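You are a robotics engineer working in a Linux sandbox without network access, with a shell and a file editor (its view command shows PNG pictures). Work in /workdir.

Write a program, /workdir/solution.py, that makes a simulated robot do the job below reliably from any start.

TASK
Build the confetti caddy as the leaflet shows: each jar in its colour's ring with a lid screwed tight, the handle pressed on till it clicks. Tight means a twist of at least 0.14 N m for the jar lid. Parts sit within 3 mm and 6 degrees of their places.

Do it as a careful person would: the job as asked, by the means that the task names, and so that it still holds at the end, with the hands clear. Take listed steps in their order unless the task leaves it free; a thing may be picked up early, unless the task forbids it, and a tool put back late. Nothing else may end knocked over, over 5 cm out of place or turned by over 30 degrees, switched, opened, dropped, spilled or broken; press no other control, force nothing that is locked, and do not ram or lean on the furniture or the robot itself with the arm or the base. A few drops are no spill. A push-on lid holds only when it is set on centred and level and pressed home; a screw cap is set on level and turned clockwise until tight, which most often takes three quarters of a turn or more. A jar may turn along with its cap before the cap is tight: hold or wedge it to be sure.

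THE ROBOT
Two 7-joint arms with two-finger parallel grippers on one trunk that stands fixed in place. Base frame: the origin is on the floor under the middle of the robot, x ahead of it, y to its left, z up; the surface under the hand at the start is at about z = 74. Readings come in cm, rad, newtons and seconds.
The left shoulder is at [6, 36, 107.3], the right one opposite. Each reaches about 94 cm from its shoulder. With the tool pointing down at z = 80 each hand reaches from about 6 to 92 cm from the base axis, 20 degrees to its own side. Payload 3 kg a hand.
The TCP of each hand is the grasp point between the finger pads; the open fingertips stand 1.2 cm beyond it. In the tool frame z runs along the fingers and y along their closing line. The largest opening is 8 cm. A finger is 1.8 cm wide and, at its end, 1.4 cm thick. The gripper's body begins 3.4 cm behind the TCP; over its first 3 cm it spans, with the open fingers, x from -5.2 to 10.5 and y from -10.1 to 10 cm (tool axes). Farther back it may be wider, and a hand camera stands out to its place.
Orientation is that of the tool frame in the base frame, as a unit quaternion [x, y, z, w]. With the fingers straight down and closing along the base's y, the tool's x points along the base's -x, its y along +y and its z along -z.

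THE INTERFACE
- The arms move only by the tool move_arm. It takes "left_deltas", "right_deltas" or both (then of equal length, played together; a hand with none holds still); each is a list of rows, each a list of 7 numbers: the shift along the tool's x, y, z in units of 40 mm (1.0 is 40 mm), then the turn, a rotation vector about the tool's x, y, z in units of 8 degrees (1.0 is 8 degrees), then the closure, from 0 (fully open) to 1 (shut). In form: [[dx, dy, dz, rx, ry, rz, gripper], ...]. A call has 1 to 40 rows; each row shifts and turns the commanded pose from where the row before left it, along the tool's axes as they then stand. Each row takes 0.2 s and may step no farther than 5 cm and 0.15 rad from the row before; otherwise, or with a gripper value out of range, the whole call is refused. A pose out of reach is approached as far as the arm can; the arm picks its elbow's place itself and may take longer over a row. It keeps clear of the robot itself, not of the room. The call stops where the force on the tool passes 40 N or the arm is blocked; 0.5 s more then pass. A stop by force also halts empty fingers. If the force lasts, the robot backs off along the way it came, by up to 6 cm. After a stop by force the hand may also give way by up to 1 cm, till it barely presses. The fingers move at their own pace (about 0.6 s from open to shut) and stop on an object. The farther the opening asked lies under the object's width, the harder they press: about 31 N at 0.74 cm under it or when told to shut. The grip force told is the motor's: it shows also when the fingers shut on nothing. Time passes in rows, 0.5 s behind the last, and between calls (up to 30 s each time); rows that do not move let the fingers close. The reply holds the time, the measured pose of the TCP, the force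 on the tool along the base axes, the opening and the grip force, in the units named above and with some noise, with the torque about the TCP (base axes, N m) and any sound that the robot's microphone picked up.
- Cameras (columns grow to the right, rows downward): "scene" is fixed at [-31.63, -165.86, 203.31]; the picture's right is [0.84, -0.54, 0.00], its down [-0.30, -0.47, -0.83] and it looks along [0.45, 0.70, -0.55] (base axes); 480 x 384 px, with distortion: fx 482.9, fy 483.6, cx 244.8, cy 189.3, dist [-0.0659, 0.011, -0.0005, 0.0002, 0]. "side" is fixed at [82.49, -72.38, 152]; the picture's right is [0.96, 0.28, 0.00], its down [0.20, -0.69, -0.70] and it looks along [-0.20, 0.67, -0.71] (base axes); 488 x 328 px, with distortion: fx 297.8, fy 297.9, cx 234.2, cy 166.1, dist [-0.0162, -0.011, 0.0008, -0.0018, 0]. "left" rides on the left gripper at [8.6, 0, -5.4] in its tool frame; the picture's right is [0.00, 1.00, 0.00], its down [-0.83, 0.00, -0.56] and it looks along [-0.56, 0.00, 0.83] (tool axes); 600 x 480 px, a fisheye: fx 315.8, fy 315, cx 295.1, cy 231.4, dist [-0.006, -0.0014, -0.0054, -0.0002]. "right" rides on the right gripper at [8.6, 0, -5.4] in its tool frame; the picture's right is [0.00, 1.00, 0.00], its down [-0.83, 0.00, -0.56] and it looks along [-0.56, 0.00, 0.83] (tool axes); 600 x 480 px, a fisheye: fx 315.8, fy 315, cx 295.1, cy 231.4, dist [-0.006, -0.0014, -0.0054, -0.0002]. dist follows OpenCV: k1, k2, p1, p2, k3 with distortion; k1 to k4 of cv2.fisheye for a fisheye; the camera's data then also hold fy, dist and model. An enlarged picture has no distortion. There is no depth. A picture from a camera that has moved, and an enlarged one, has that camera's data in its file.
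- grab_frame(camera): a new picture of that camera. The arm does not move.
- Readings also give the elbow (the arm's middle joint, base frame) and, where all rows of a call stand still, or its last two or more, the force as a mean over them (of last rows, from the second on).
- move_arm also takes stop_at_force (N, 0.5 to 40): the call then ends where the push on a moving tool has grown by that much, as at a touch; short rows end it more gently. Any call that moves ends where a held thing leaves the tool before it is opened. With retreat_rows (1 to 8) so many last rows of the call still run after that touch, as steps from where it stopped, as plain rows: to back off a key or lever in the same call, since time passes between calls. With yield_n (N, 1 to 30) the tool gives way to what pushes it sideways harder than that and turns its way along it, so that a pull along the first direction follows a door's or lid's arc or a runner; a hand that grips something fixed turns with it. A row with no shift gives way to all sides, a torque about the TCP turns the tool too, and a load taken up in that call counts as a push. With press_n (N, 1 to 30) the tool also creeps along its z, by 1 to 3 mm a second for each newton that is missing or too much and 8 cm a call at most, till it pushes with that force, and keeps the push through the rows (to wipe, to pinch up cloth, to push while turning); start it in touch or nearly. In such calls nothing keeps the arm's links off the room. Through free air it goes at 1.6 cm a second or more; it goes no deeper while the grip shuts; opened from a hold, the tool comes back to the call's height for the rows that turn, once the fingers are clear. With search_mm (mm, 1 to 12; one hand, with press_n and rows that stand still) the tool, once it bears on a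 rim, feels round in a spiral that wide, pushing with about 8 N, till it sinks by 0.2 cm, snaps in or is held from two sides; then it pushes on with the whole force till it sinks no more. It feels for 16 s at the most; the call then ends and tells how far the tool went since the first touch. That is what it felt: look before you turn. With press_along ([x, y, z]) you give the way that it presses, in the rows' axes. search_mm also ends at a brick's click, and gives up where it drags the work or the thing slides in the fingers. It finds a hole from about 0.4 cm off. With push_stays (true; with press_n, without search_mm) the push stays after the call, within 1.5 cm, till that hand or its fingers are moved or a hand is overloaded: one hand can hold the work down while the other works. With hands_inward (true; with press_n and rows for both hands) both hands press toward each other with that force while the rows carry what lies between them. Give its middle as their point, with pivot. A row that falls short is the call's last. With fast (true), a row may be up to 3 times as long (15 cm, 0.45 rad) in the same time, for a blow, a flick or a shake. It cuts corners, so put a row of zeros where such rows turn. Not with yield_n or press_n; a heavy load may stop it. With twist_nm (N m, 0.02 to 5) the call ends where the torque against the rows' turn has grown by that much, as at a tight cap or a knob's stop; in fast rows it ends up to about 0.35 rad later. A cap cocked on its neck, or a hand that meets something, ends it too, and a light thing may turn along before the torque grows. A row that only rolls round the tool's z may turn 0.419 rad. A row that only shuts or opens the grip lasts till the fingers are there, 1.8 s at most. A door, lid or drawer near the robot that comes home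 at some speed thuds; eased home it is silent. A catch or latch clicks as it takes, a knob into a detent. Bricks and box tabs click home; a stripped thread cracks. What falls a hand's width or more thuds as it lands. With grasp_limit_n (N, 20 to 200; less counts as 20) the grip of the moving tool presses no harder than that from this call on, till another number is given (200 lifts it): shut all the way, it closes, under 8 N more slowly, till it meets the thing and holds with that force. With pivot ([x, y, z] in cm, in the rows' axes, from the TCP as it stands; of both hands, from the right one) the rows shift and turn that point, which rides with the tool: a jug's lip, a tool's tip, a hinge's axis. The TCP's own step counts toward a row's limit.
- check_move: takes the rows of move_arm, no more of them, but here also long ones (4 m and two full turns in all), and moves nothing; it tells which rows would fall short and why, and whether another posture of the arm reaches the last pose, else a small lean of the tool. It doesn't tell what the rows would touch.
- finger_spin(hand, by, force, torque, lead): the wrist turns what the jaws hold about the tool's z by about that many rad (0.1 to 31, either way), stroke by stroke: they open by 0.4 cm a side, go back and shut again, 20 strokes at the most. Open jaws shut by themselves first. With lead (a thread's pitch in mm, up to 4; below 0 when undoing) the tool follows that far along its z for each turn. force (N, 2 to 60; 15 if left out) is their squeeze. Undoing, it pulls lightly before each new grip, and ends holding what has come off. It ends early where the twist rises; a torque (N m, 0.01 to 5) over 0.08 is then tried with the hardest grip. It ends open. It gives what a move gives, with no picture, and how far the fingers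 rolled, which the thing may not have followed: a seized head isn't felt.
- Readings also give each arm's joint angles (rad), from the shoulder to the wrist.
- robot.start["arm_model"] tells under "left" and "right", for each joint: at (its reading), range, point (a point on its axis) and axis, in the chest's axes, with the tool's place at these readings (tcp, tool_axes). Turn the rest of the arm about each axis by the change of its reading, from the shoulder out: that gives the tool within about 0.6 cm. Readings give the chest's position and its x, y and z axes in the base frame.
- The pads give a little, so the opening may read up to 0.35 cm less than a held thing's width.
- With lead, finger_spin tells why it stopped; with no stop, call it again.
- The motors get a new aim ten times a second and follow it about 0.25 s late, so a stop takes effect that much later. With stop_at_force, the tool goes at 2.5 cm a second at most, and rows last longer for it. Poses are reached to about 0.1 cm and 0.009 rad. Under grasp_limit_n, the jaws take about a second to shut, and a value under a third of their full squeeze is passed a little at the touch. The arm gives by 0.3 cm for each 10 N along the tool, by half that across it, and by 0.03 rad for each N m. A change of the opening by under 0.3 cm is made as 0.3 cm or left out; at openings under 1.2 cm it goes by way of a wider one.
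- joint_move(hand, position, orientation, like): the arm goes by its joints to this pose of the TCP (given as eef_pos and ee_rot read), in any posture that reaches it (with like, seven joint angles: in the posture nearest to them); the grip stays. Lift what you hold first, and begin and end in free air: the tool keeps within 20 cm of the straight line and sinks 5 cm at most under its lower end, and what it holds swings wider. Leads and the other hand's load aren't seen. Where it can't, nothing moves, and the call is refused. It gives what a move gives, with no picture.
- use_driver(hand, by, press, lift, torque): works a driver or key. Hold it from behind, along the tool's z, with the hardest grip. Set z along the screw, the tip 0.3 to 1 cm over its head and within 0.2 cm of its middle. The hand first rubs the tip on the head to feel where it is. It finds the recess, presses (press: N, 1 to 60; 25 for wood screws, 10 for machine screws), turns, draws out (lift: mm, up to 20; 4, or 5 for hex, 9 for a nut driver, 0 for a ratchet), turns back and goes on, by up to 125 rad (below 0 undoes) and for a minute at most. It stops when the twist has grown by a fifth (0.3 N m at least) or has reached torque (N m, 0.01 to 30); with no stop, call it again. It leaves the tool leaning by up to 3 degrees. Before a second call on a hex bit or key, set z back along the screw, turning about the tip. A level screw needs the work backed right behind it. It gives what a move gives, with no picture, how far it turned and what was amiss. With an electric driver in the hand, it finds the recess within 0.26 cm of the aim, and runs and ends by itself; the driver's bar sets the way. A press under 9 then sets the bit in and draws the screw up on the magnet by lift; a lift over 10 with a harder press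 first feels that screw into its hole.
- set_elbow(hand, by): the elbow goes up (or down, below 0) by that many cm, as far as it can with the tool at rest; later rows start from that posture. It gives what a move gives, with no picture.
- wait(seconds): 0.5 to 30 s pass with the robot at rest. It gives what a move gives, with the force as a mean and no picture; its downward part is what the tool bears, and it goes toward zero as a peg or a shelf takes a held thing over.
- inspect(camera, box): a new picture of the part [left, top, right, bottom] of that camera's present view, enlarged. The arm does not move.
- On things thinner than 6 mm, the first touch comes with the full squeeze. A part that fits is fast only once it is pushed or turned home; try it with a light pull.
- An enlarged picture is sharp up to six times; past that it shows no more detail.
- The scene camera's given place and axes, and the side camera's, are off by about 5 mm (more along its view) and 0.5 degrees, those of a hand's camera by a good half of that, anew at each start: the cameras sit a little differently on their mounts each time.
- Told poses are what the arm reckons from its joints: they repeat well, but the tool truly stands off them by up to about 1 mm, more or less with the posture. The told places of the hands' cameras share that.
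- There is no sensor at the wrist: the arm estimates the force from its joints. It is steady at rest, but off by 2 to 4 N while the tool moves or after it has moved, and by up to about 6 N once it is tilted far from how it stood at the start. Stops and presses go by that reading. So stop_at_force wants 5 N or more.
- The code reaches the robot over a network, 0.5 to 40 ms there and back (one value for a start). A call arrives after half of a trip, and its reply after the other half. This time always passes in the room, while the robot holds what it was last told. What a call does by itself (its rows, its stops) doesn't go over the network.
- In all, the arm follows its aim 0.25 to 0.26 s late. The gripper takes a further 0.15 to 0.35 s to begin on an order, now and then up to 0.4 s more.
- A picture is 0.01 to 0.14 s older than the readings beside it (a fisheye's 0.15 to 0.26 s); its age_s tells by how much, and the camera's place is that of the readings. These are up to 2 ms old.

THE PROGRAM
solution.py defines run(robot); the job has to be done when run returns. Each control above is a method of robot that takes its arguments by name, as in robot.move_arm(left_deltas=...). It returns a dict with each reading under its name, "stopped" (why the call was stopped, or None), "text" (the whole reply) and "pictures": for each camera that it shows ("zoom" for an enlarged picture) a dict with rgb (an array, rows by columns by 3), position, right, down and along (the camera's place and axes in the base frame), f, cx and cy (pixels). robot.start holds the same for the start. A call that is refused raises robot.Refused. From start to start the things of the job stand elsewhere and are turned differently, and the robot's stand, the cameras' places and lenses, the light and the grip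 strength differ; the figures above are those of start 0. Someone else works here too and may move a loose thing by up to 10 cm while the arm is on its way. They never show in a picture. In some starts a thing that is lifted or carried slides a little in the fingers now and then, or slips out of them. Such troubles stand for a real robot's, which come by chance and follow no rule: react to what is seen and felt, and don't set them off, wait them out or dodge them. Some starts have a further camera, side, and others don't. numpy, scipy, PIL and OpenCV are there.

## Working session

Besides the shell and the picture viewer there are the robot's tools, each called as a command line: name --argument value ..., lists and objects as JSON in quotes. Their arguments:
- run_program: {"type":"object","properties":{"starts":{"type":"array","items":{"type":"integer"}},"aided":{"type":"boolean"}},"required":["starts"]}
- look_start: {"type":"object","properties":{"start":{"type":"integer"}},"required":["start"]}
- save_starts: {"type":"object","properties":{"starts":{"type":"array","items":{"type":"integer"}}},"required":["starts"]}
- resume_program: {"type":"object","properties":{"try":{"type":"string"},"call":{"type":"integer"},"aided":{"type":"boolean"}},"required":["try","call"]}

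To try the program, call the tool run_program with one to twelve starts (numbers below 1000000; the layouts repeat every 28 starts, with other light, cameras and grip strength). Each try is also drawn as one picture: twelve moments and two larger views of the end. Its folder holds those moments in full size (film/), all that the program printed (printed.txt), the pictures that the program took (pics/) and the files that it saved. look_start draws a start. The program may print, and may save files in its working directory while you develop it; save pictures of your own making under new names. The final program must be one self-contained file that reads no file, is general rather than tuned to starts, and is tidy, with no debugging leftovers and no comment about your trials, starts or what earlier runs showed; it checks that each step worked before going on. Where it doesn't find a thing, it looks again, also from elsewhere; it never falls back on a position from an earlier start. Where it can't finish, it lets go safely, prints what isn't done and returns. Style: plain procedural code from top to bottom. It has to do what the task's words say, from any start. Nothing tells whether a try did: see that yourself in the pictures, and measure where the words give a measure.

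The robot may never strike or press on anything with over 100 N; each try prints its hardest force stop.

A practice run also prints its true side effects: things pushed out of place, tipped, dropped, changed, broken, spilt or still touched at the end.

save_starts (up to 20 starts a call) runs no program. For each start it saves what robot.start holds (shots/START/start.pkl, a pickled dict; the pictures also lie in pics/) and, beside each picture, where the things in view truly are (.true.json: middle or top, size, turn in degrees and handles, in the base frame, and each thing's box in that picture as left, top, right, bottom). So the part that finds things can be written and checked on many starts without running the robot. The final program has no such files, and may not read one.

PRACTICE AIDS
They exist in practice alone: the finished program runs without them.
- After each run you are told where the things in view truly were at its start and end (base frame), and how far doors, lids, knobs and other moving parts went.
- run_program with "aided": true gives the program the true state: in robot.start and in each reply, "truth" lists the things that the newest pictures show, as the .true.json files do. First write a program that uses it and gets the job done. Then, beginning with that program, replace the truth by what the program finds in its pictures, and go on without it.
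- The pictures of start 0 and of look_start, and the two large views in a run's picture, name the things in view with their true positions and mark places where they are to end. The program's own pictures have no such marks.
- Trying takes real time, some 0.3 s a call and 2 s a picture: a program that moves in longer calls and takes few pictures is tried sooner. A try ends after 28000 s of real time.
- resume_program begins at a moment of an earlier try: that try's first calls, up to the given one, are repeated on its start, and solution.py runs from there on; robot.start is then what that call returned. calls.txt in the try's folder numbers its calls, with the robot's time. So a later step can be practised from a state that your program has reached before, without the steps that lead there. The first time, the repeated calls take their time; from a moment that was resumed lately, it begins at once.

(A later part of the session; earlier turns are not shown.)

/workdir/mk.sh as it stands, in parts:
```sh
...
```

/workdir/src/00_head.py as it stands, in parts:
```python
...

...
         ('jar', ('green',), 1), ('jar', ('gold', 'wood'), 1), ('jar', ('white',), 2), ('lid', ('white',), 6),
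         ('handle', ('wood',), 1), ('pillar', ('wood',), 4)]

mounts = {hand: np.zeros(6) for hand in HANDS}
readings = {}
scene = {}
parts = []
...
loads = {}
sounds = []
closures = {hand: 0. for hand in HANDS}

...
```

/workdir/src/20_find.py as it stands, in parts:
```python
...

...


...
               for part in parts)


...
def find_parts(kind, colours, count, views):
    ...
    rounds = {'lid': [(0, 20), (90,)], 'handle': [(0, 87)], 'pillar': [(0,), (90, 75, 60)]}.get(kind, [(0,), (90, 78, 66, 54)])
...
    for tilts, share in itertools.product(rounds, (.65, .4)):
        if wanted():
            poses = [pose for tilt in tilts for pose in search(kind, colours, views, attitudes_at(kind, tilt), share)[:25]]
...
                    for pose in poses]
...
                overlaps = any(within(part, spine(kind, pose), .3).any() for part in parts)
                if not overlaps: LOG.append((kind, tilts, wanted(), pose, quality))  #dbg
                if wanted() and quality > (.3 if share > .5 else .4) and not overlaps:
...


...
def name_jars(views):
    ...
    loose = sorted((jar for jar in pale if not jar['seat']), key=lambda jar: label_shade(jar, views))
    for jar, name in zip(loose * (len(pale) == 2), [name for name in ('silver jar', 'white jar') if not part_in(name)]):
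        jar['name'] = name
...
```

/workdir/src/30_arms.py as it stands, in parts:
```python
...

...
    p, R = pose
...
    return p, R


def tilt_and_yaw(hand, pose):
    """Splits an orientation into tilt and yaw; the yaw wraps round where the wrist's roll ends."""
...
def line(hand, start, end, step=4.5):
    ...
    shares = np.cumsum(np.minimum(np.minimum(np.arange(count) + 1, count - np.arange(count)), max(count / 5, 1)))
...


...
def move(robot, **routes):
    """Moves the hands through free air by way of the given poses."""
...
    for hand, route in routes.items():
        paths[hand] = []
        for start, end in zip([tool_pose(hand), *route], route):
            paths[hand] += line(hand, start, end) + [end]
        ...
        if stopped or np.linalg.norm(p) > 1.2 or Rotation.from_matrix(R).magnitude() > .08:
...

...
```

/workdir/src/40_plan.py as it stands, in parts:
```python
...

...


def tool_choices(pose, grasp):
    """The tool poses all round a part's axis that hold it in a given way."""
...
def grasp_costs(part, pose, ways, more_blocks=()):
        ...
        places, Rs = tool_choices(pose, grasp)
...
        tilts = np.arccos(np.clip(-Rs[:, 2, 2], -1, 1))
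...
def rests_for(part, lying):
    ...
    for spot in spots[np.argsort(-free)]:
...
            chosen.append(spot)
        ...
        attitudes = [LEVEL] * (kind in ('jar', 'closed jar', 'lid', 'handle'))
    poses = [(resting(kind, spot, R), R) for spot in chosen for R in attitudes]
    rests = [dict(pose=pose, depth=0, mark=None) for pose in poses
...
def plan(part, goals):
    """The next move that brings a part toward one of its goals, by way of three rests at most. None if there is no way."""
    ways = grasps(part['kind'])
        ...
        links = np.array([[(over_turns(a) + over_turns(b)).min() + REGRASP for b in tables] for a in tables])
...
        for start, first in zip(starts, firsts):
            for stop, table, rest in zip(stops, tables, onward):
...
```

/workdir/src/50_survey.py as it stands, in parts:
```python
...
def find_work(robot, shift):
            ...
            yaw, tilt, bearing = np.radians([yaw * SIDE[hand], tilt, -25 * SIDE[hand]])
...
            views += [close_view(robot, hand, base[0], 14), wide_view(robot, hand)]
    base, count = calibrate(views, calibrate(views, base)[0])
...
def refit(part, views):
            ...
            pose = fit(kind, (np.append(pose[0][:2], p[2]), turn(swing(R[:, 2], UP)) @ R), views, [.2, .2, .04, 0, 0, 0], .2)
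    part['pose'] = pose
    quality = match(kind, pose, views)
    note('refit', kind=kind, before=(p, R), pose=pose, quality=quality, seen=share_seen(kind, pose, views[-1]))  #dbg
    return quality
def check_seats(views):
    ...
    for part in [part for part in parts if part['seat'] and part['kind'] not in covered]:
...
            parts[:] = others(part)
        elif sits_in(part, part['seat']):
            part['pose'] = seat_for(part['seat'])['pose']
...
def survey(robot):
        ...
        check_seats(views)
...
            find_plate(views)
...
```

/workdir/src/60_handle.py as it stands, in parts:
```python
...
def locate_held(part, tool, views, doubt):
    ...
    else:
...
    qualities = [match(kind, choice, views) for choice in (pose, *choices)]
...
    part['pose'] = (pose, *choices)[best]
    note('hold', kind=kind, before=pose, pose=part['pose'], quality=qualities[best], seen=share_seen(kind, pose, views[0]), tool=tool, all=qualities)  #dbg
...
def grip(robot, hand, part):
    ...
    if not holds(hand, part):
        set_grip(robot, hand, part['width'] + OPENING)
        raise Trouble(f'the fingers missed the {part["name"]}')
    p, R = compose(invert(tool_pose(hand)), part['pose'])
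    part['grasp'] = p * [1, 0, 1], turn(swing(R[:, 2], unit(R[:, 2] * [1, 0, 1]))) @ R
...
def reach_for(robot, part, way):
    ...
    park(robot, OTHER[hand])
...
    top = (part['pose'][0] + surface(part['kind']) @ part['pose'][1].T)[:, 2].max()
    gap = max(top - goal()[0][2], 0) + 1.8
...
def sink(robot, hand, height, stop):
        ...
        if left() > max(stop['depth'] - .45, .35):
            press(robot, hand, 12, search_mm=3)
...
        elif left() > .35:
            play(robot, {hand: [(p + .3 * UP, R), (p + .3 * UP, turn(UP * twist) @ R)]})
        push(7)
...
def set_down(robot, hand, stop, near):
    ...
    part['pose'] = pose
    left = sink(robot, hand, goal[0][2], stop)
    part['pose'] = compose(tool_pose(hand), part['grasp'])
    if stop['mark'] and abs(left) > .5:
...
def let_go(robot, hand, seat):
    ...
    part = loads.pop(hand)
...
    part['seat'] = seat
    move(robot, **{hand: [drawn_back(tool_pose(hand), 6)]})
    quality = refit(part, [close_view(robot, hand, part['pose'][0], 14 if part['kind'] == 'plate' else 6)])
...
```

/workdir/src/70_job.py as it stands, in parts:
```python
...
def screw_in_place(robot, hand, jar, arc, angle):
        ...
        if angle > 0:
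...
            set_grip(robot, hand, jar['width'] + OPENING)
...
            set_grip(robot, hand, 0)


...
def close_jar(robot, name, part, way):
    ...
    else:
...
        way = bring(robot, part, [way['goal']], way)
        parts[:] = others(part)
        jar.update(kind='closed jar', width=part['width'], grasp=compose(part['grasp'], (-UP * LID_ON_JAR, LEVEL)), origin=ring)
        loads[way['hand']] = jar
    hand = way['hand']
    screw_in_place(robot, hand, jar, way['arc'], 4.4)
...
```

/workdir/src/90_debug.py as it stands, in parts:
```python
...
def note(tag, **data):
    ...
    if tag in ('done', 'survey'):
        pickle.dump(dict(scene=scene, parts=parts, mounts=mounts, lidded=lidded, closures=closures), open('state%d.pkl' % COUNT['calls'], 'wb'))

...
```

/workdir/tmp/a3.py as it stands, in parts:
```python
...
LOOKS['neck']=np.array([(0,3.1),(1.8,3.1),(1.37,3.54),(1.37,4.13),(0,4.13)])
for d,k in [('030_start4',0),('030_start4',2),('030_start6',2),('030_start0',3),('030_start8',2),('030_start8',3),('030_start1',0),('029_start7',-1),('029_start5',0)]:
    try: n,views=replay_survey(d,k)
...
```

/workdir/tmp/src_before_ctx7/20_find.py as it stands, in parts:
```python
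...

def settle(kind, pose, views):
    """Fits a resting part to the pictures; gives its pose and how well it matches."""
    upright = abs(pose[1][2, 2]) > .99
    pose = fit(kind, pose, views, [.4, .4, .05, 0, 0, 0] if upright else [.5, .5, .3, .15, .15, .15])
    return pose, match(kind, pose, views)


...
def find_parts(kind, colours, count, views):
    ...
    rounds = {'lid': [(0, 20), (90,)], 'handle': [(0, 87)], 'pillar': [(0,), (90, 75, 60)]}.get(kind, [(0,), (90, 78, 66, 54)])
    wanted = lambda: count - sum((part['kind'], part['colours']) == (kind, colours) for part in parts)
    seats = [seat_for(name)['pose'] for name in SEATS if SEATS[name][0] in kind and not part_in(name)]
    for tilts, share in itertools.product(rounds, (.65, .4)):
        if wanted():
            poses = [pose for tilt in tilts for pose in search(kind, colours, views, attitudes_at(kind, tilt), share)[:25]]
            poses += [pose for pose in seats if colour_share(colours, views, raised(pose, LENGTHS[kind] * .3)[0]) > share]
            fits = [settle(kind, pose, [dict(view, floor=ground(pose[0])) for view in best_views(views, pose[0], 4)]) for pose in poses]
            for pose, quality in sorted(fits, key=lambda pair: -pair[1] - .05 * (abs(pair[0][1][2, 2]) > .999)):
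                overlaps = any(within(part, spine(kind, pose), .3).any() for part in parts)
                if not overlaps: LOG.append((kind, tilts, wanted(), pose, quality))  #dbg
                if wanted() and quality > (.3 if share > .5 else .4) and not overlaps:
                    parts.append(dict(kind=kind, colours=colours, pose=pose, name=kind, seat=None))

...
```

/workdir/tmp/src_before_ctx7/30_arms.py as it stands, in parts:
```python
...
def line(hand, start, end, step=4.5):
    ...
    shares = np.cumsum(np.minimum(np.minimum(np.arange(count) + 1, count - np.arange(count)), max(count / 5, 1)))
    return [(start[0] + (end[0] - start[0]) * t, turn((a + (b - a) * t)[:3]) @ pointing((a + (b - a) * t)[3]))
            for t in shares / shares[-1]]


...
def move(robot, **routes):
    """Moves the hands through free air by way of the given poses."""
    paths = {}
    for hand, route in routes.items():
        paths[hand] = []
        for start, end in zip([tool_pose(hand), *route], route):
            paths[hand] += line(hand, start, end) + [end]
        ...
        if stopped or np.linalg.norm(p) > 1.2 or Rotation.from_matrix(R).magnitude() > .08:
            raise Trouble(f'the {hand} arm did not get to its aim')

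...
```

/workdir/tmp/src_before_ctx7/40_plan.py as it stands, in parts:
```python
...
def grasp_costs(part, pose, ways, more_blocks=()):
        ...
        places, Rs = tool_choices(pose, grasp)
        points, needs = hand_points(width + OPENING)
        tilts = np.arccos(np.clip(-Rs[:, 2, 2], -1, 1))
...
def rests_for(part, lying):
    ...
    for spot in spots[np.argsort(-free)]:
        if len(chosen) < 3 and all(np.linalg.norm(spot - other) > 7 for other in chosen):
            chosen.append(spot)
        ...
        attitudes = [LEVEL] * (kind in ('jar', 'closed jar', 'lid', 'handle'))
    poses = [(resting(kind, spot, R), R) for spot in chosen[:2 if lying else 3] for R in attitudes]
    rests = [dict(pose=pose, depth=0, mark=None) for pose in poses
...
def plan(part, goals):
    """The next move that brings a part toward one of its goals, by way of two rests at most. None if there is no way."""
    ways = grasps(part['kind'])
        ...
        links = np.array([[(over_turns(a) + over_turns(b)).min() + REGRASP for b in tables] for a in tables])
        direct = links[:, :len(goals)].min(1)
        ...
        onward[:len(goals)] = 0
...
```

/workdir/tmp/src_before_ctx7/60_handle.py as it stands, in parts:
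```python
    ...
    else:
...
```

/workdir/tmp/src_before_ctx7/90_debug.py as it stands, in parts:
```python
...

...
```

```bash
cd /workdir && cp -r src tmp/src_before_ctx7 && cat > tmp/e1.py <<'E'
exec(open('/workdir/tmp/ed.py').read())
# ---- stock is fixed; closed jars are told by looking
ed('00_head.py',
"""mounts = {hand: np.zeros(6) for hand in HANDS}
readings = {}
scene = {}
stock = [('scoop', ('orange',)), ('pen', ('purple', 'pink')), ('jar', ('pink',)), ('jar', ('blue',)), ('jar', ('green',)),
         ('jar', ('gold', 'wood')), *[('jar', ('white',))] * 2, *[('lid', ('white',))] * 6, ('handle', ('wood',)),
         *[('pillar', ('wood',))] * 4]
parts = []
""",
"""# The loose parts besides the well plate: (kind, tints, number).
STOCK = [('scoop', ('orange',), 1), ('pen', ('purple', 'pink'), 1), ('jar', ('pink',), 1), ('jar', ('blue',), 1),
         ('jar', ('green',), 1), ('jar', ('gold', 'wood'), 1), ('jar', ('white',), 2), ('lid', ('white',), 6),
         ('handle', ('wood',), 1), ('pillar', ('wood',), 4)]

mounts = {hand: np.zeros(6) for hand in HANDS}
readings = {}
scene = {}
parts = []
lidded = set()
""")
ed('20_find.py',
'''def settle(kind, pose, views):
    """Fits a resting part to the pictures; gives its pose and how well it matches."""
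    upright = abs(pose[1][2, 2]) > .99
    pose = fit(kind, pose, views, [.4, .4, .05, 0, 0, 0] if upright else [.5, .5, .3, .15, .15, .15])
    return pose, match(kind, pose, views)
''',
'''def settle(kind, colours, pose, views):
    """Fits a resting part to the pictures, a jar that may have a lid in both ways; gives the match, the kind and the pose."""
    freedom = [.4, .4, .05, 0, 0, 0] if abs(pose[1][2, 2]) > .99 else [.5, .5, .3, .15, .15, .15]
    kinds = ('jar', 'closed jar') if 'jar' in kind and colours in lidded else (kind,)
    fits = [(kind, fit(kind, pose, views, freedom)) for kind in kinds]
    return max(((match(kind, pose, views), kind, pose) for kind, pose in fits), key=lambda found: found[0])


def count_of(kind, colours):
    """How many parts of a kind are known; a closed jar counts as a lid, too."""
    return sum(kind in part['kind'] and part['colours'] == colours or (kind, part['kind']) == ('lid', 'closed jar')
               for part in parts)
''',
'''    wanted = lambda: count - sum((part['kind'], part['colours']) == (kind, colours) for part in parts)
    seats = [seat_for(name)['pose'] for name in SEATS if SEATS[name][0] in kind and not part_in(name)]
''',
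'''    wanted = lambda: count > count_of(kind, colours)
    seats = [seat_for(name)['pose'] for name in SEATS if SEATS[name][0] == kind != 'lid' and not part_in(name)
             and (kind != 'jar' or name.replace('silver', 'white').startswith(colours))]
''',
'''            poses += [pose for pose in seats if colour_share(colours, views, raised(pose, LENGTHS[kind] * .3)[0]) > share]
            fits = [settle(kind, pose, [dict(view, floor=ground(pose[0])) for view in best_views(views, pose[0], 4)]) for pose in poses]
            for pose, quality in sorted(fits, key=lambda pair: -pair[1] - .05 * (abs(pair[0][1][2, 2]) > .999)):
''',
'''            poses += [pose for pose in seats if colour_share(colours, views, spine(kind, pose)).max() > share - .2]
            fits = [settle(kind, colours, pose, [dict(view, floor=ground(pose[0])) for view in best_views(views, pose[0], 4)])
                    for pose in poses]
            for quality, found, pose in sorted(fits, key=lambda one: -one[0] - .05 * (abs(one[2][1][2, 2]) > .999)):
''',
"parts.append(dict(kind=kind, colours=colours, pose=pose, name=kind, seat=None))",
"parts.append(dict(kind=found, colours=colours, pose=pose, name=kind, seat=None))",
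"""    for jar, name in zip(loose * (len(pale) == 2), [name for name in ('silver jar', 'white jar') if not part_in(name)]):""",
"""    for jar, name in zip(loose * (len(pale) == 2), [name for name in ('silver jar', 'white jar') if not part_in(name)]):""")
ed('50_survey.py',
'''        if refit(part, best_views(views, part['pose'][0], 6)) < .2:
            parts[:] = others(part)
''',
'''        near = best_views(views, part['pose'][0], 6)
        if 'jar' in part['kind'] and not part.get('fast'):
            clear = [unobstructed(view, 'jar', part['pose'][0], part) for view in near]
            part['kind'] = settle('jar', part['colours'], part['pose'], clear)[1]
        if refit(part, near) < .2:
            parts[:] = others(part)
''',
'''        for kind, colours in dict.fromkeys(stock):
            find_parts(kind, colours, stock.count((kind, colours)), views)
        if len(parts) > len(stock):
            break
''',
'''        for kind, colours, count in STOCK:
            find_parts(kind, colours, count, views)
        if count_of('plate', ()) and all(count_of(kind, colours) >= count for kind, colours, count in STOCK):
            break
''',
"""        if not any(part['kind'] == 'plate' for part in parts):
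            find_plate(views)""",
"""        if not count_of('plate', ()):
            find_plate(views)""",
'''            p, R = base[0] * [1, 1, 0] + height * UP - back * heading(yaw), pointing(yaw, tilt, bearing)
            while posture(hand, p, R)[0] > 70:
                p = p + unit(SHOULDERS[hand] - p) * [1, 1, 0]
            move(robot, **{hand: [(p, R)]})
''',
'''            pose = base[0] * [1, 1, 0] + height * UP - back * heading(yaw), pointing(yaw, tilt, bearing)
            move(robot, **{hand: [within_reach(hand, pose, 70)]})
''')
ed('70_job.py',
'''        way = bring(robot, part, [way['goal']], way)
        parts[:] = others(part)
        stock.remove(('lid', part['colours']))
        stock[stock.index(('jar', jar['colours']))] = 'closed jar', jar['colours']
''',
'''        lidded.add(jar['colours'])
        way = bring(robot, part, [way['goal']], way)
        parts[:] = others(part)
''',
'''            set_grip(robot, hand, jar['width'] + OPENING)
            play(robot, {hand: turning(raised(turning(start, -stroke)[-1], -.055 * stroke), min(stroke, angle))})
            set_grip(robot, hand, 0)
''',
'''            back = turning(raised(turning(start, -stroke)[-1], tool_pose(hand)[0][2] - start[0][2]), min(stroke, angle))
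            set_grip(robot, hand, jar['width'] + OPENING)
            play(robot, {hand: [raised(pose, .3) for pose in back]})
            move(robot, **{hand: back[-1:]})
            set_grip(robot, hand, 0)
''')
ed('90_debug.py','stock=stock','lidded=lidded')
# ---- reach limit
ed('30_arms.py',
'''def tilt_and_yaw(hand, pose):''',
'''def within_reach(hand, pose, limit=71.8):
    """A tool pose, drawn toward the shoulder as far as the arm's length demands."""
    p, R = pose
    while (excess := posture(hand, p, R)[0] - limit) > 0:
        p = p + (excess + .02) * unit((SHOULDERS[hand] - p) * [1, 1, 0])
    return p, R


def tilt_and_yaw(hand, pose):''',
'''    return [(start[0] + (end[0] - start[0]) * t, turn((a + (b - a) * t)[:3]) @ pointing((a + (b - a) * t)[3]))
            for t in shares / shares[-1]]
''',
'''    between = lambda t: (start[0] + (end[0] - start[0]) * t, turn((a + (b - a) * t)[:3]) @ pointing((a + (b - a) * t)[3]))
    return [within_reach(hand, between(t)) for t in shares / shares[-1]]
''',
'''    paths = {}
    for hand, route in routes.items():
        paths[hand] = []
''',
'''    paths, routes = {}, {hand: [within_reach(hand, pose) for pose in route] for hand, route in routes.items()}
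    for hand, route in routes.items():
        paths[hand] = []
''',
"""            raise Trouble(f'the {hand} arm did not get to its aim')""",
"""            raise Trouble(f'the {hand} arm did not get to its aim: {str(stopped or "it fell short")[:90]}')""")
# ---- opening round a standing handle, more rests
ed('40_plan.py',
'''def tool_choices(pose, grasp):''',
'''def opening(kind, pose, width):
    """How wide the fingers open to come or go; they have to pass the knob of a standing handle."""
    return max(width, 3 * (kind == 'handle' and tilt_of(pose) < .5)) + OPENING


def tool_choices(pose, grasp):''',
"points, needs = hand_points(width + OPENING)","points, needs = hand_points(opening(part['kind'], pose, width))",
"""        if len(chosen) < 3 and all(np.linalg.norm(spot - other) > 7 for other in chosen):""",
"""        if len(chosen) < 4 and all(np.linalg.norm(spot - other) > 5 + 2 * len(chosen) for other in chosen):""",
"for spot in chosen[:2 if lying else 3] for R in attitudes]","for spot in chosen for R in attitudes]",
"by way of two rests at most.","by way of three rests at most.",
"""        direct = links[:, :len(goals)].min(1)
        onward = np.minimum(direct, (links + direct).min(1))
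        onward[:len(goals)] = 0
""",
"""        onward = np.where(np.arange(len(stops)) < len(goals), 0, np.inf)
        for _ in range(3):
            onward = np.minimum(onward, (links + onward).min(1))
""")
ed('60_handle.py',
"""    set_grip(robot, hand, way['width'] + OPENING)
    top =""","""    set_grip(robot, hand, opening(part['kind'], part['pose'], way['width']))
    top =""",
"""    set_grip(robot, hand, part['width'] + OPENING)
    part['seat'] = seat
""","""    set_grip(robot, hand, opening(part['kind'], part['pose'], part['width']))
    part['seat'] = seat
""",
# ---- slides go downward; a wide search only where nothing else fits
"""        choices = [fit(kind, pose, views, [.06, .05, .06, .01, .02, .01], .2, tool[1])]
        for pitches in [0], np.arange(-8, 9) * .06:
            slid = lock_on(kind, pose, views, 2, .07, turn(np.outer(pitches, tool[1][:, 1])), tool[1][:, [0, 2, 1]])
            choices.append(fit(kind, slid, views, [.2, .05, .2, .01, .05, .01], .2, tool[1]))
    qualities = [match(kind, choice, views) for choice in (pose, *choices)]
    best = np.argmax(np.subtract(qualities, [0, doubt, doubt + .1, doubt + .17]))
""",
"""        across, reach = tool[1][:, 1], .3 if kind == 'lid' else 1
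        down = unit(across[2] * across - UP)
        frame = np.column_stack([down, np.cross(across, down), across])
        slid = lock_on(kind, (pose[0] + reach * down, pose[1]), views, reach, .07, frame=frame * [1, .15, 1])
        swung = lock_on(kind, pose, views, 2 * reach, .07, turn(np.outer(np.arange(-8, 9) * .06, across)), frame)
        choices = [fit(kind, pose, views, [.06, .05, .06, .01, .02, .01], .2, tool[1]),
                   fit(kind, slid, views, [.1, .05, .1, .01, .02, .01], .2, tool[1]),
                   fit(kind, swung, views, [.2, .05, .2, .01, .05, .01], .2, tool[1])]
    qualities = [match(kind, choice, views) for choice in (pose, *choices)]
    best = np.argmax(np.subtract(qualities, [0, doubt, doubt + .1, doubt + (.4 if max(qualities[:3]) > .4 else .17)]))
""",
# ---- feeling for the lower hole
"""            press(robot, hand, 12, search_mm=3)
        elif left() > .35:
""",
"""            press(robot, hand, 12, search_mm=3)
        elif left() > .35 and stop['mark'] == 'tool hole':
            mouth = np.append(loads[hand]['pose'][0][:2], scene['base'][0][2] + MARK_HEIGHTS['tool hole'])
            cone = [turn(.05 * np.sin(a / 6) * heading(a)) for a in np.linspace(0, 6 * np.pi, 36)]
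            press(robot, hand, 7, [(mouth + lean @ (p - mouth), lean @ R) for lean in cone])
        elif left() > .35:
""",
"""    left = sink(robot, hand, goal[0][2], stop)
""","""    part['pose'] = pose
    left = sink(robot, hand, goal[0][2], stop)
""")
E
python tmp/e1.py && ./mk.sh && sed -i 's/^for kind, colours in dict.fromkeys(stock):/for kind, colours, count in STOCK:/; s/find_parts(kind, colours, stock.count((kind, colours)), views)/find_parts(kind, colours, count, views)/' tmp/t20.py && python tmp/t20.py 030_start1 && cat > tmp/a4.py <<'E'
exec(open('tmp/dev.py').read()); load_src('00','10','20','30','40','50','60','70')
for d,k in [('030_start0',3),('030_start4',2),('030_start6',3)]:
    n,views=replay_survey(d,k); views=views[:12]
    lidded.clear(); lidded.update({('pink',),('blue',),('green',)} if d!='030_start6' else {c for k,c,_ in STOCK if k=='jar'})
    parts[:]=[p for p in parts if p['seat']]; t=time.time()
    check_seats(views)
    for kind,colours,count in STOCK: find_parts(kind,colours,count,views)
    name_jars(views)
    print(d,'%.0f s'%(time.time()-t),[(p['name'],p['kind'][0],p['seat'] is not None) for p in parts],[count_of(k,c)-n for k,c,n in STOCK])
    t=time.time()
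    try: r=next_step(); print(r[0],r[2]['cost'],r[2]['stop']['pose'][0],time.time()-t)
    except Trouble as e: print(e,time.time()-t)
E
python tmp/a4.py
```

```text
1575 solution.py
22.38067865371704 [('plate', [74.4, 25.2, 76.5]), ('scoop', [53.6, 27.7, 80.0]), ('pen', [53.6, 33.6, 80.4]), ('pink jar', [69.8, -30.7, 79.3]), ('blue jar', [87.9, -21.7, 77.2]), ('green jar', [68.1, -36.0, 79.2]), ('gold jar', [52.8, -24.3, 79.2]), ('white jar', [77.5, -33.6, 79.2]), ('silver jar', [75.5, -25.8, 79.2]), ('lid', [59.4, -39.3, 75.5]), ('lid', [53.7, -41.8, 75.4]), ('lid', [53.7, -33.6, 75.5]), ('lid', [60.2, -30.8, 75.5]), ('lid', [67.5, -24.0, 75.5]), ('lid', [48.0, -36.6, 75.1]), ('handle', [61.6, 13.5, 76.1]), ('pillar', [60.8, 34.0, 77.5]), ('pillar', [60.0, 8.3, 77.2]), ('pillar', [60.9, 28.7, 77.5]), ('pillar', [60.9, 23.5, 77.5])]
pillar 1 0.05038525609510626 0.6556522846221924
peak MB 234 fields MB 46.08 [1.5, 1.0]
030_start0 13 s [('pillar', 'p', True), ('pillar', 'p', True), ('pillar', 'p', True), ('plate', 'p', True), ('pink jar', 'c', True), ('green jar', 'j', True), ('white jar', 'j', True), ('pillar', 'p', True), ('gold jar', 'j', True), ('silver jar', 'j', True), ('scoop', 's', False), ('pen', 'p', False), ('blue jar', 'c', False), ('lid', 'l', False), ('lid', 'l', False), ('lid', 'l', False), ('lid', 'l', False), ('handle', 'h', False)] [0, 0, 0, 0, 0, 0, 0, 0, 0, 0]
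blue jar 0.46547579447265075 [77.268  0.479 81.014] 0.9539854526519775
030_start4 12 s [('pillar', 'p', True), ('pillar', 'p', True), ('pillar', 'p', True), ('plate', 'p', True), ('pink jar', 'c', True), ('blue jar', 'c', True), ('green jar', 'j', True), ('gold jar', 'j', True), ('white jar', 'j', True), ('silver jar', 'j', True), ('pillar', 'p', True), ('scoop', 's', False), ('pen', 'p', False), ('lid', 'l', False), ('lid', 'l', False), ('lid', 'l', False), ('lid', 'l', False), ('handle', 'h', False)] [0, 0, 0, 0, 0, 0, 0, 0, 0, 0]
green lid 3.3225922255343443 [ 82.151 -10.878  85.412] 0.35289525985717773
030_start6 7 s [('plate', 'p', True), ('scoop', 's', True), ('pink jar', 'c', True), ('blue jar', 'c', True), ('green jar', 'c', True), ('gold jar', 'c', True), ('silver jar', 'c', True), ('white jar', 'c', True), ('pillar', 'p', True), ('pillar', 'p', True), ('pillar', 'p', True), ('pillar', 'p', True), ('pen', 'p', True), ('handle', 'h', False)] [0, 0, 0, 0, 0, 0, 0, 0, 0, 0]
handle 22.453767153762353 [ 58.163 -19.344  76.176] 10.446640729904175
```

```bash
cd /workdir
./mk.sh; free -m
```

```text
1575 solution.py
               total        used        free      shared  buff/cache   available
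Mem:            3984         312        3752          13          87        3672
Swap:              0           0           0
```

run_program --starts '[1,2,3,5,9,10,11,12]' --aided true

```text
start 1: the program ran to its end; ended at 859 s after 477 calls; force stops 0; side effects: none; picture: runs/031_start1/film.png
truly, at the start (base frame, cm): wooden pillar middle [60.9, 33.8, 77.5], turned -90.0 degrees; wooden pillar middle [60.9, 28.6, 77.5], turned -90.0 degrees; wooden pillar middle [60.9, 23.4, 77.5], turned -90.0 degrees; wooden pillar middle [59.9, 8.2, 77.2], turned -56.0 degrees; well plate middle [74.4, 25.0, 77.4], turned -90.0 degrees; white confetti jar middle [77.6, -33.7, 79.2], turned 0.0 degrees; gold confetti jar middle [52.9, -24.3, 79.2], turned -6.0 degrees; silver confetti jar middle [75.5, -25.9, 79.2], turned -168.0 degrees; pink confetti jar middle [69.8, -30.8, 79.2], turned -94.0 degrees; blue confetti jar middle [87.7, -21.8, 77.2], turned 119.0 degrees; green confetti jar middle [68.1, -36.1, 79.2], turned -9.0 degrees; confetti scoop middle [53.6, 27.5, 80.0], turned -90.0 degrees; picker pen middle [53.6, 33.5, 80.4], turned -90.0 degrees; jar lid middle [47.9, -36.7, 75.2], turned 48.0 degrees; jar lid middle [53.6, -33.7, 75.5], turned 90.0 degrees; jar lid middle [53.6, -41.9, 75.5], turned 90.0 degrees
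truly, at the end (base frame, cm): wooden pillar middle [64.3, 6.3, 78.1], turned 45.0 degrees; wooden pillar middle [64.2, -15.1, 78.1], turned 120.0 degrees; wooden pillar middle [73.3, 5.4, 78.1], turned -14.0 degrees; wooden pillar middle [73.3, -14.2, 78.1], turned -85.0 degrees; well plate middle [68.8, -4.3, 81.0], turned -90.0 degrees; white confetti jar middle [65.6, 1.9, 81.0], turned 0.0 degrees; gold confetti jar middle [65.4, -4.3, 81.0], turned 36.0 degrees; silver confetti jar middle [65.5, -10.5, 81.0], turned -123.0 degrees; pink confetti jar middle [72.2, 1.8, 81.0], turned -124.0 degrees; blue confetti jar middle [87.7, -21.8, 77.2], turned 119.0 degrees; green confetti jar middle [72.1, -10.6, 81.0], turned -10.0 degrees; confetti scoop middle [53.6, 27.5, 80.0], turned -90.0 degrees; picker pen middle [53.6, 33.5, 80.4], turned -90.0 degrees; jar lid middle [47.9, -36.7, 75.2], turned 48.0 degrees; jar lid middle [53.6, -33.7, 75.5], turned 90.0 degrees; jar lid middle [53.6, -41.9, 75.5], turned 90.0 degrees
Looking again: the fingers met something beside the blue jar
Looking again: the fingers met something beside the blue jar
Looking again: the fingers met something beside the blue jar
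Looking again: the fingers met something beside the blue jar
Looking again: the fingers met something beside the blue jar
Looking again: the fingers met something beside the blue jar
Not done: blue jar, pink lid, blue lid, green lid, white lid, gold lid, silver lid, scoop, pen, handle
sim 859 real 1269 calls 477

start 2: the program ran to its end; ended at 1652 s after 871 calls; force stops 1, the hardest at 40 N; side effects: none; picture: runs/031_start2/film.png
truly, at the start (base frame, cm): wooden pillar middle [70.9, 38.8, 77.5], turned -90.0 degrees; wooden pillar middle [70.9, 33.6, 77.5], turned -90.0 degrees; wooden pillar middle [66.1, 26.4, 75.6], turned -81.0 degrees; wooden pillar middle [64.5, 16.0, 77.2], turned 31.0 degrees; well plate middle [84.4, 30.0, 77.4], turned -90.0 degrees; white confetti jar middle [56.8, -21.9, 78.4], turned -70.0 degrees; gold confetti jar middle [66.8, -14.2, 79.2], turned 172.0 degrees; silver confetti jar middle [86.8, -25.8, 79.2], turned 100.0 degrees; pink confetti jar middle [82.1, -39.0, 79.2], turned 81.0 degrees; blue confetti jar middle [81.4, -18.2, 79.2], turned -55.0 degrees; green confetti jar middle [78.5, -25.4, 79.2], turned 178.0 degrees; confetti scoop middle [63.6, 32.5, 80.0], turned -90.0 degrees; picker pen middle [63.6, 38.5, 80.4], turned -90.0 degrees; jar lid middle [58.0, -38.3, 75.2], turned -48.0 degrees; jar lid middle [63.6, -28.7, 75.5], turned 90.0 degrees; jar lid middle [63.6, -36.9, 75.5], turned 90.0 degrees
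truly, at the end (base frame, cm): wooden pillar middle [74.3, -10.3, 78.1], turned 15.0 degrees; wooden pillar middle [83.5, 10.1, 78.1], turned 58.0 degrees; wooden pillar middle [74.5, 11.1, 78.1], turned -134.0 degrees; wooden pillar middle [83.3, -9.5, 78.1], turned 73.0 degrees; well plate middle [78.9, 0.3, 81.0], turned -91.0 degrees; white confetti jar middle [75.6, 6.5, 81.0], turned -76.0 degrees; gold confetti jar middle [75.4, 0.4, 81.0], turned -123.0 degrees; silver confetti jar middle [75.4, -6.0, 81.0], turned -73.0 degrees; pink confetti jar middle [82.4, 6.4, 81.0], turned 146.0 degrees; blue confetti jar middle [82.3, 0.3, 81.0], turned -12.0 degrees; green confetti jar middle [82.2, -5.8, 81.0], turned -110.0 degrees; confetti scoop middle [79.0, 10.9, 80.8], turned 29.0 degrees; picker pen middle [78.8, -10.3, 81.2], turned -60.0 degrees; jar lid middle [75.4, -6.0, 85.2], turned -83.0 degrees; jar lid middle [75.6, 6.5, 85.2], turned 111.0 degrees; jar lid middle [75.4, 0.4, 85.2], turned -99.0 degrees
Looking again: the lid is not where it was
Looking again: the caddy is not where it was
The caddy is built.
sim 1652 real 2666 calls 871

start 3: the program ran to its end; ended at 520 s after 285 calls; force stops 0; side effects: none; picture: runs/031_start3/film.png
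truly, at the start (base frame, cm): wooden pillar middle [52.3, 40.0, 77.2], turned -171.0 degrees; wooden pillar middle [59.4, 38.7, 77.2], turned -18.0 degrees; wooden pillar middle [55.9, 38.4, 77.5], turned -90.0 degrees; wooden pillar middle [46.7, 26.8, 77.2], turned 70.0 degrees; well plate middle [69.4, 40.0, 77.4], turned -90.0 degrees; white confetti jar middle [72.6, -18.7, 79.2], turned 0.0 degrees; gold confetti jar middle [69.3, -5.7, 79.2], turned -170.0 degrees; silver confetti jar middle [72.6, -26.9, 79.2], turned 0.0 degrees; pink confetti jar middle [63.4, -21.2, 79.2], turned 151.0 degrees; blue confetti jar middle [81.6, -4.9, 77.9], turned 70.0 degrees; green confetti jar middle [57.1, -31.3, 79.2], turned 156.0 degrees; confetti scoop middle [48.6, 42.5, 80.0], turned -90.0 degrees; picker pen middle [48.6, 48.5, 80.4], turned -90.0 degrees; jar lid middle [44.5, -7.7, 75.5], turned 56.0 degrees; jar lid middle [48.6, -18.7, 75.5], turned 90.0 degrees; jar lid middle [49.2, -25.0, 75.5], turned -167.0 degrees
truly, at the end (base frame, cm): wooden pillar middle [56.3, 40.9, 75.6], turned -74.0 degrees; wooden pillar middle [71.7, 20.3, 78.1], turned -36.0 degrees; wooden pillar middle [61.4, 0.4, 78.1], turned -110.0 degrees; wooden pillar middle [70.5, 0.7, 78.1], turned -158.0 degrees; well plate middle [73.7, 39.9, 77.4], turned -93.0 degrees; white confetti jar middle [73.6, -18.9, 79.2], turned -3.0 degrees; gold confetti jar middle [71.0, -5.7, 79.2], turned -174.0 degrees; silver confetti jar middle [73.1, -27.1, 79.2], turned -3.0 degrees; pink confetti jar middle [64.2, -20.8, 79.2], turned 148.0 degrees; blue confetti jar middle [81.8, -5.4, 78.0], turned 67.0 degrees; green confetti jar middle [57.3, -30.6, 79.2], turned 153.0 degrees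; confetti scoop middle [53.6, 43.4, 80.0], turned -86.0 degrees; picker pen middle [53.6, 49.6, 80.4], turned -95.0 degrees; jar lid middle [46.2, -6.3, 75.5], turned 52.0 degrees; jar lid middle [49.6, -17.5, 75.5], turned 87.0 degrees; jar lid middle [49.8, -23.8, 75.5], turned -171.0 degrees
Looking again: a pen beside the pillar has moved
Looking again: no part for the pillar 4 is in sight and in reach
Looking again: no part for the pillar 4 is in sight and in reach
Looking again: no part for the pillar 4 is in sight and in reach
Looking again: no part for the pillar 4 is in sight and in reach
Looking again: no part for the pillar 4 is in sight and in reach
Not done: pillar 4, well plate, pink jar, blue jar, green jar, white jar, gold jar, silver jar, pink lid, blue lid, green lid, white lid, gold lid, silver lid, scoop, pen, handle
sim 520 real 938 calls 285

start 5: the program ran to its end; ended at 514 s after 274 calls; force stops 0; side effects: none; picture: runs/031_start5/film.png
truly, at the start (base frame, cm): wooden pillar middle [67.8, 33.4, 77.2], turned 65.0 degrees; wooden pillar middle [70.9, 38.6, 77.5], turned -90.0 degrees; wooden pillar middle [75.3, 32.2, 77.2], turned 20.0 degrees; wooden pillar middle [61.8, -0.6, 77.2], turned 16.0 degrees; well plate middle [84.4, 35.0, 77.4], turned -90.0 degrees; white confetti jar middle [88.9, -21.9, 79.2], turned -43.0 degrees; gold confetti jar middle [83.6, -15.4, 79.2], turned -171.0 degrees; silver confetti jar middle [87.5, -33.2, 79.2], turned -25.0 degrees; pink confetti jar middle [77.1, -35.3, 79.2], turned 90.0 degrees; blue confetti jar middle [88.9, -8.5, 79.2], turned 157.0 degrees; green confetti jar middle [79.4, -25.7, 79.2], turned 57.0 degrees; confetti scoop middle [63.6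, 37.5, 80.0], turned -90.0 degrees; picker pen middle [63.6, 43.5, 80.4], turned -90.0 degrees; jar lid middle [66.0, -8.7, 75.5], turned -28.0 degrees; jar lid middle [63.6, -23.7, 75.5], turned 90.0 degrees; jar lid middle [63.6, -31.9, 75.5], turned 90.0 degrees
truly, at the end (base frame, cm): wooden pillar middle [74.4, -5.1, 78.1], turned -116.0 degrees; wooden pillar middle [76.8, 27.6, 75.6], turned 152.0 degrees; wooden pillar middle [83.3, 15.4, 78.1], turned 21.0 degrees; wooden pillar middle [83.3, -4.2, 78.1], turned 16.0 degrees; well plate middle [84.4, 35.0, 77.4], turned -90.0 degrees; white confetti jar middle [88.9, -21.9, 79.2], turned -43.0 degrees; gold confetti jar middle [83.6, -15.4, 79.2], turned -171.0 degrees; silver confetti jar middle [87.5, -33.2, 79.2], turned -25.0 degrees; pink confetti jar middle [77.1, -35.3, 79.2], turned 90.0 degrees; blue confetti jar middle [88.9, -8.5, 79.2], turned 157.0 degrees; green confetti jar middle [79.4, -25.7, 79.2], turned 57.0 degrees; confetti scoop middle [63.6, 37.5, 80.0], turned -90.0 degrees; picker pen middle [63.6, 43.5, 80.4], turned -90.0 degrees; jar lid middle [66.0, -8.7, 75.5], turned -28.0 degrees; jar lid middle [63.6, -23.7, 75.5], turned 90.0 degrees; jar lid middle [63.6, -31.9, 75.5], turned 90.0 degrees
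Looking again: the left arm did not get to its aim: stopped in row 18 (left hand): the held thing left the tool; the commanded pose is now the
Looking again: no part for the pillar 4 is in sight and in reach
Looking again: no part for the pillar 4 is in sight and in reach
Looking again: no part for the pillar 4 is in sight and in reach
Looking again: no part for the pillar 4 is in sight and in reach
Looking again: no part for the pillar 4 is in sight and in reach
Not done: pillar 4, well plate, pink jar, blue jar, green jar, white jar, gold jar, silver jar, pink lid, blue lid, green lid, white lid, gold lid, silver lid, scoop, pen, handle
sim 514 real 880 calls 274

start 9: the program ran to its end; ended at 1277 s after 753 calls; force stops 0; side effects: none; picture: runs/031_start9/film.png
truly, at the start (base frame, cm): wooden pillar middle [65.9, 38.8, 77.5], turned -90.0 degrees; wooden pillar middle [70.4, 27.3, 77.2], turned 136.0 degrees; wooden pillar middle [65.9, 28.4, 77.5], turned -90.0 degrees; wooden pillar middle [62.4, 23.0, 77.2], turned 163.0 degrees; well plate middle [79.4, 30.0, 77.4], turned -90.0 degrees; white confetti jar middle [82.6, -28.7, 79.2], turned 0.0 degrees; gold confetti jar middle [77.0, -15.8, 79.2], turned 86.0 degrees; silver confetti jar middle [85.0, -39.3, 79.2], turned 40.0 degrees; pink confetti jar middle [74.3, -33.2, 79.2], turned 145.0 degrees; blue confetti jar middle [62.3, -13.7, 79.2], turned 82.0 degrees; green confetti jar middle [76.5, -26.1, 79.2], turned -35.0 degrees; confetti scoop middle [58.6, 32.5, 80.0], turned -90.0 degrees; picker pen middle [58.6, 38.5, 80.4], turned -90.0 degrees; jar lid middle [53.0, -30.3, 75.2], turned 53.0 degrees; jar lid middle [59.3, -24.7, 75.5], turned -81.0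 degrees; jar lid middle [58.8, -38.9, 75.5], turned 118.0 degrees
truly, at the end (base frame, cm): wooden pillar middle [69.5, 11.2, 78.1], turned 44.0 degrees; wooden pillar middle [78.5, 10.3, 78.1], turned 153.0 degrees; wooden pillar middle [69.4, -10.2, 78.1], turned 18.0 degrees; wooden pillar middle [78.4, -9.3, 78.1], turned 71.0 degrees; well plate middle [74.0, 0.4, 81.0], turned -90.0 degrees; white confetti jar middle [70.6, 6.7, 81.0], turned -1.0 degrees; gold confetti jar middle [70.7, 0.5, 81.0], turned 39.0 degrees; silver confetti jar middle [70.6, -5.6, 81.0], turned -11.0 degrees; pink confetti jar middle [77.5, 6.7, 81.0], turned -117.0 degrees; blue confetti jar middle [77.3, 0.4, 81.0], turned 104.0 degrees; green confetti jar middle [77.5, -6.1, 81.3], turned -10.0 degrees; confetti scoop middle [58.6, 32.5, 80.0], turned -90.0 degrees; picker pen middle [58.6, 38.5, 80.4], turned -90.0 degrees; jar lid middle [53.0, -30.3, 75.2], turned 53.0 degrees; jar lid middle [77.5, 6.7, 85.2], turned 76.0 degrees; jar lid middle [58.8, -38.9, 75.5], turned 118.0 degrees
Looking again: the green jar did not come along
Looking again: no part for the green jar is in sight and in reach
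Looking again: no part for the green jar is in sight and in reach
Looking again: no part for the green jar is in sight and in reach
Looking again: no part for the green jar is in sight and in reach
Looking again: no part for the green jar is in sight and in reach
Not done: green jar, green lid, white lid, gold lid, silver lid, scoop, pen, handle
sim 1277 real 2197 calls 753

start 10: the program ran to its end; ended at 1830 s after 966 calls; force stops 3, the hardest at 56 N; side effects: none; picture: runs/031_start10/film.png
truly, at the start (base frame, cm): wooden pillar middle [50.9, 38.8, 77.5], turned -90.0 degrees; wooden pillar middle [54.7, 27.5, 77.2], turned -113.0 degrees; wooden pillar middle [48.2, 27.0, 77.2], turned -132.0 degrees; wooden pillar middle [41.1, 45.7, 76.4], turned -79.0 degrees; well plate middle [64.4, 30.0, 77.4], turned -90.0 degrees; white confetti jar middle [66.1, -23.2, 79.2], turned 86.0 degrees; gold confetti jar middle [46.8, -17.8, 79.2], turned -48.0 degrees; silver confetti jar middle [67.6, -36.9, 79.2], turned 0.0 degrees; pink confetti jar middle [55.1, -30.7, 79.2], turned -14.0 degrees; blue confetti jar middle [76.2, -21.4, 76.5], turned -89.0 degrees; green confetti jar middle [66.1, -31.3, 79.2], turned 88.0 degrees; confetti scoop middle [43.6, 32.5, 80.0], turned -90.0 degrees; picker pen middle [43.6, 38.5, 80.4], turned -90.0 degrees; jar lid middle [38.2, -22.0, 75.3], turned -5.0 degrees; jar lid middle [53.7, -38.9, 75.5], turned 108.0 degrees; jar lid middle [43.6, -36.9, 75.5], turned 90.0 degrees
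truly, at the end (base frame, cm): wooden pillar middle [54.3, -10.2, 78.1], turned 31.0 degrees; wooden pillar middle [63.3, -9.4, 78.1], turned -114.0 degrees; wooden pillar middle [63.4, 10.2, 78.1], turned -118.0 degrees; wooden pillar middle [54.4, 11.2, 78.1], turned -140.0 degrees; well plate middle [58.8, 0.4, 81.0], turned -90.0 degrees; white confetti jar middle [55.5, 6.7, 81.0], turned 53.0 degrees; gold confetti jar middle [55.5, 0.5, 81.0], turned 15.0 degrees; silver confetti jar middle [55.4, -5.7, 81.0], turned -176.0 degrees; pink confetti jar middle [62.3, 6.6, 81.0], turned 149.0 degrees; blue confetti jar middle [62.2, 0.4, 81.0], turned -108.0 degrees; green confetti jar middle [62.2, -5.8, 81.0], turned 112.0 degrees; confetti scoop middle [43.6, 32.6, 80.0], turned 91.0 degrees; picker pen middle [43.6, 38.5, 80.4], turned -90.0 degrees; jar lid middle [55.4, -5.7, 85.2], turned -175.0 degrees; jar lid middle [55.5, 0.5, 85.2], turned -34.0 degrees; jar lid middle [55.5, 6.7, 85.2], turned -118.0 degrees
Looking again: the right arm did not get to its aim: stopped in row 3 (right hand): the force on the tool passed its limit at 56 N (the reading
Looking again: the right arm did not get to its aim: stopped in row 3 (right hand): the force on the tool passed its limit at 47 N (the reading
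Looking again: the right arm did not get to its aim: stopped in row 3 (right hand): the force on the tool passed its limit at 48 N (the reading
Looking again: the caddy is not where it was
Looking again: the caddy is not where it was
Looking again: the caddy is not where it was
Looking again: the caddy is not where it was
Looking again: the caddy is not where it was
Looking again: the caddy is not where it was
Not done: scoop, pen, handle
sim 1830 real 3006 calls 966

start 11: the program ran to its end; ended at 1523 s after 770 calls; force stops 1, the hardest at 40 N; side effects: none; picture: runs/031_start11/film.png
truly, at the start (base frame, cm): wooden pillar middle [55.9, 33.8, 77.5], turned -90.0 degrees; wooden pillar middle [59.1, 25.4, 77.2], turned -119.0 degrees; wooden pillar middle [52.1, 25.8, 76.2], turned -97.0 degrees; wooden pillar middle [48.1, -6.6, 77.2], turned 81.0 degrees; well plate middle [69.4, 25.0, 77.4], turned -90.0 degrees; white confetti jar middle [74.3, -34.3, 79.2], turned -33.0 degrees; gold confetti jar middle [62.7, -25.2, 79.2], turned 157.0 degrees; silver confetti jar middle [41.8, -36.3, 78.4], turned -114.0 degrees; pink confetti jar middle [63.0, -46.4, 79.2], turned 112.0 degrees; blue confetti jar middle [70.6, -20.9, 79.2], turned -114.0 degrees; green confetti jar middle [66.5, -34.8, 79.2], turned -131.0 degrees; confetti scoop middle [48.6, 27.5, 80.0], turned -90.0 degrees; picker pen middle [48.6, 33.5, 80.4], turned -90.0 degrees; jar lid middle [50.9, -25.5, 75.5], turned -15.0 degrees; jar lid middle [48.6, -33.7, 75.5], turned 90.0 degrees; jar lid middle [50.7, -41.2, 75.5], turned -59.0 degrees
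truly, at the end (base frame, cm): wooden pillar middle [59.5, -15.3, 78.1], turned -2.0 degrees; wooden pillar middle [68.6, 5.2, 78.1], turned -135.0 degrees; wooden pillar middle [59.6, 6.1, 78.1], turned 125.0 degrees; wooden pillar middle [68.6, -14.4, 78.1], turned 17.0 degrees; well plate middle [64.1, -4.6, 81.0], turned -90.0 degrees; white confetti jar middle [60.9, 1.6, 81.0], turned -63.0 degrees; gold confetti jar middle [60.7, -4.5, 81.0], turned 146.0 degrees; silver confetti jar middle [60.6, -10.8, 81.0], turned -129.0 degrees; pink confetti jar middle [67.6, 1.6, 81.0], turned -102.0 degrees; blue confetti jar middle [67.6, -4.6, 81.0], turned -130.0 degrees; green confetti jar middle [67.4, -10.8, 81.0], turned -57.0 degrees; confetti scoop middle [64.2, 6.0, 80.8], turned 149.0 degrees; picker pen middle [64.1, -15.2, 81.2], turned 180.0 degrees; jar lid middle [67.6, 1.6, 85.2], turned -59.0 degrees; jar lid middle [67.4, -10.8, 85.2], turned -34.0 degrees; jar lid middle [60.9, 1.6, 85.2], turned 109.0 degrees
Looking again: the fingers met something beside the plate
Looking again: the lid is not where it was
The caddy is built.
sim 1523 real 2462 calls 770

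start 12: the program ran to its end; ended at 494 s after 260 calls; force stops 0; side effects: none; picture: runs/031_start12/film.png
truly, at the start (base frame, cm): wooden pillar middle [60.9, 33.8, 77.5], turned -90.0 degrees; wooden pillar middle [60.9, 28.6, 77.5], turned -90.0 degrees; wooden pillar middle [58.5, 22.3, 77.2], turned 108.0 degrees; wooden pillar middle [84.8, -6.4, 74.8], turned -82.0 degrees; well plate middle [74.4, 25.0, 77.4], turned -90.0 degrees; white confetti jar middle [79.3, -33.1, 79.2], turned -141.0 degrees; gold confetti jar middle [54.6, -20.0, 79.2], turned 103.0 degrees; silver confetti jar middle [77.6, -41.9, 79.2], turned 0.0 degrees; pink confetti jar middle [68.4, -41.9, 79.2], turned -143.0 degrees; blue confetti jar middle [77.3, -21.4, 79.2], turned -1.0 degrees; green confetti jar middle [69.3, -31.8, 79.2], turned -142.0 degrees; confetti scoop middle [53.6, 27.5, 80.0], turned -90.0 degrees; picker pen middle [53.6, 33.5, 80.4], turned -90.0 degrees; jar lid middle [47.8, -36.7, 75.2], turned 134.0 degrees; jar lid middle [62.0, -34.8, 75.5], turned 88.0 degrees; jar lid middle [54.3, -40.0, 75.5], turned 24.0 degrees
truly, at the end (base frame, cm): wooden pillar middle [64.4, -15.2, 78.1], turned -60.0 degrees; wooden pillar middle [73.2, 5.3, 78.1], turned 135.0 degrees; wooden pillar middle [73.4, -14.2, 78.1], turned 4.0 degrees; wooden pillar middle [84.8, -6.4, 74.8], turned -82.0 degrees; well plate middle [74.4, 25.0, 77.4], turned -90.0 degrees; white confetti jar middle [79.3, -33.1, 79.2], turned -141.0 degrees; gold confetti jar middle [54.6, -20.0, 79.2], turned 103.0 degrees; silver confetti jar middle [77.6, -41.9, 79.2], turned 0.0 degrees; pink confetti jar middle [68.4, -41.9, 79.2], turned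 -143.0 degrees; blue confetti jar middle [77.3, -21.4, 79.2], turned -1.0 degrees; green confetti jar middle [69.3, -31.8, 79.2], turned -142.0 degrees; confetti scoop middle [53.6, 27.5, 80.0], turned -90.0 degrees; picker pen middle [53.6, 33.5, 80.4], turned -90.0 degrees; jar lid middle [47.8, -36.7, 75.1], turned 134.0 degrees; jar lid middle [62.0, -34.8, 75.5], turned 88.0 degrees; jar lid middle [54.3, -40.0, 75.5], turned 24.0 degrees
Looking again: no part for the pillar 4 is in sight and in reach
Looking again: no part for the pillar 4 is in sight and in reach
Looking again: no part for the pillar 4 is in sight and in reach
Looking again: no part for the pillar 4 is in sight and in reach
Looking again: no part for the pillar 4 is in sight and in reach
Looking again: no part for the pillar 4 is in sight and in reach
Not done: pillar 4, well plate, pink jar, blue jar, green jar, white jar, gold jar, silver jar, pink lid, blue lid, green lid, white lid, gold lid, silver lid, scoop, pen, handle
sim 494 real 848 calls 260
```

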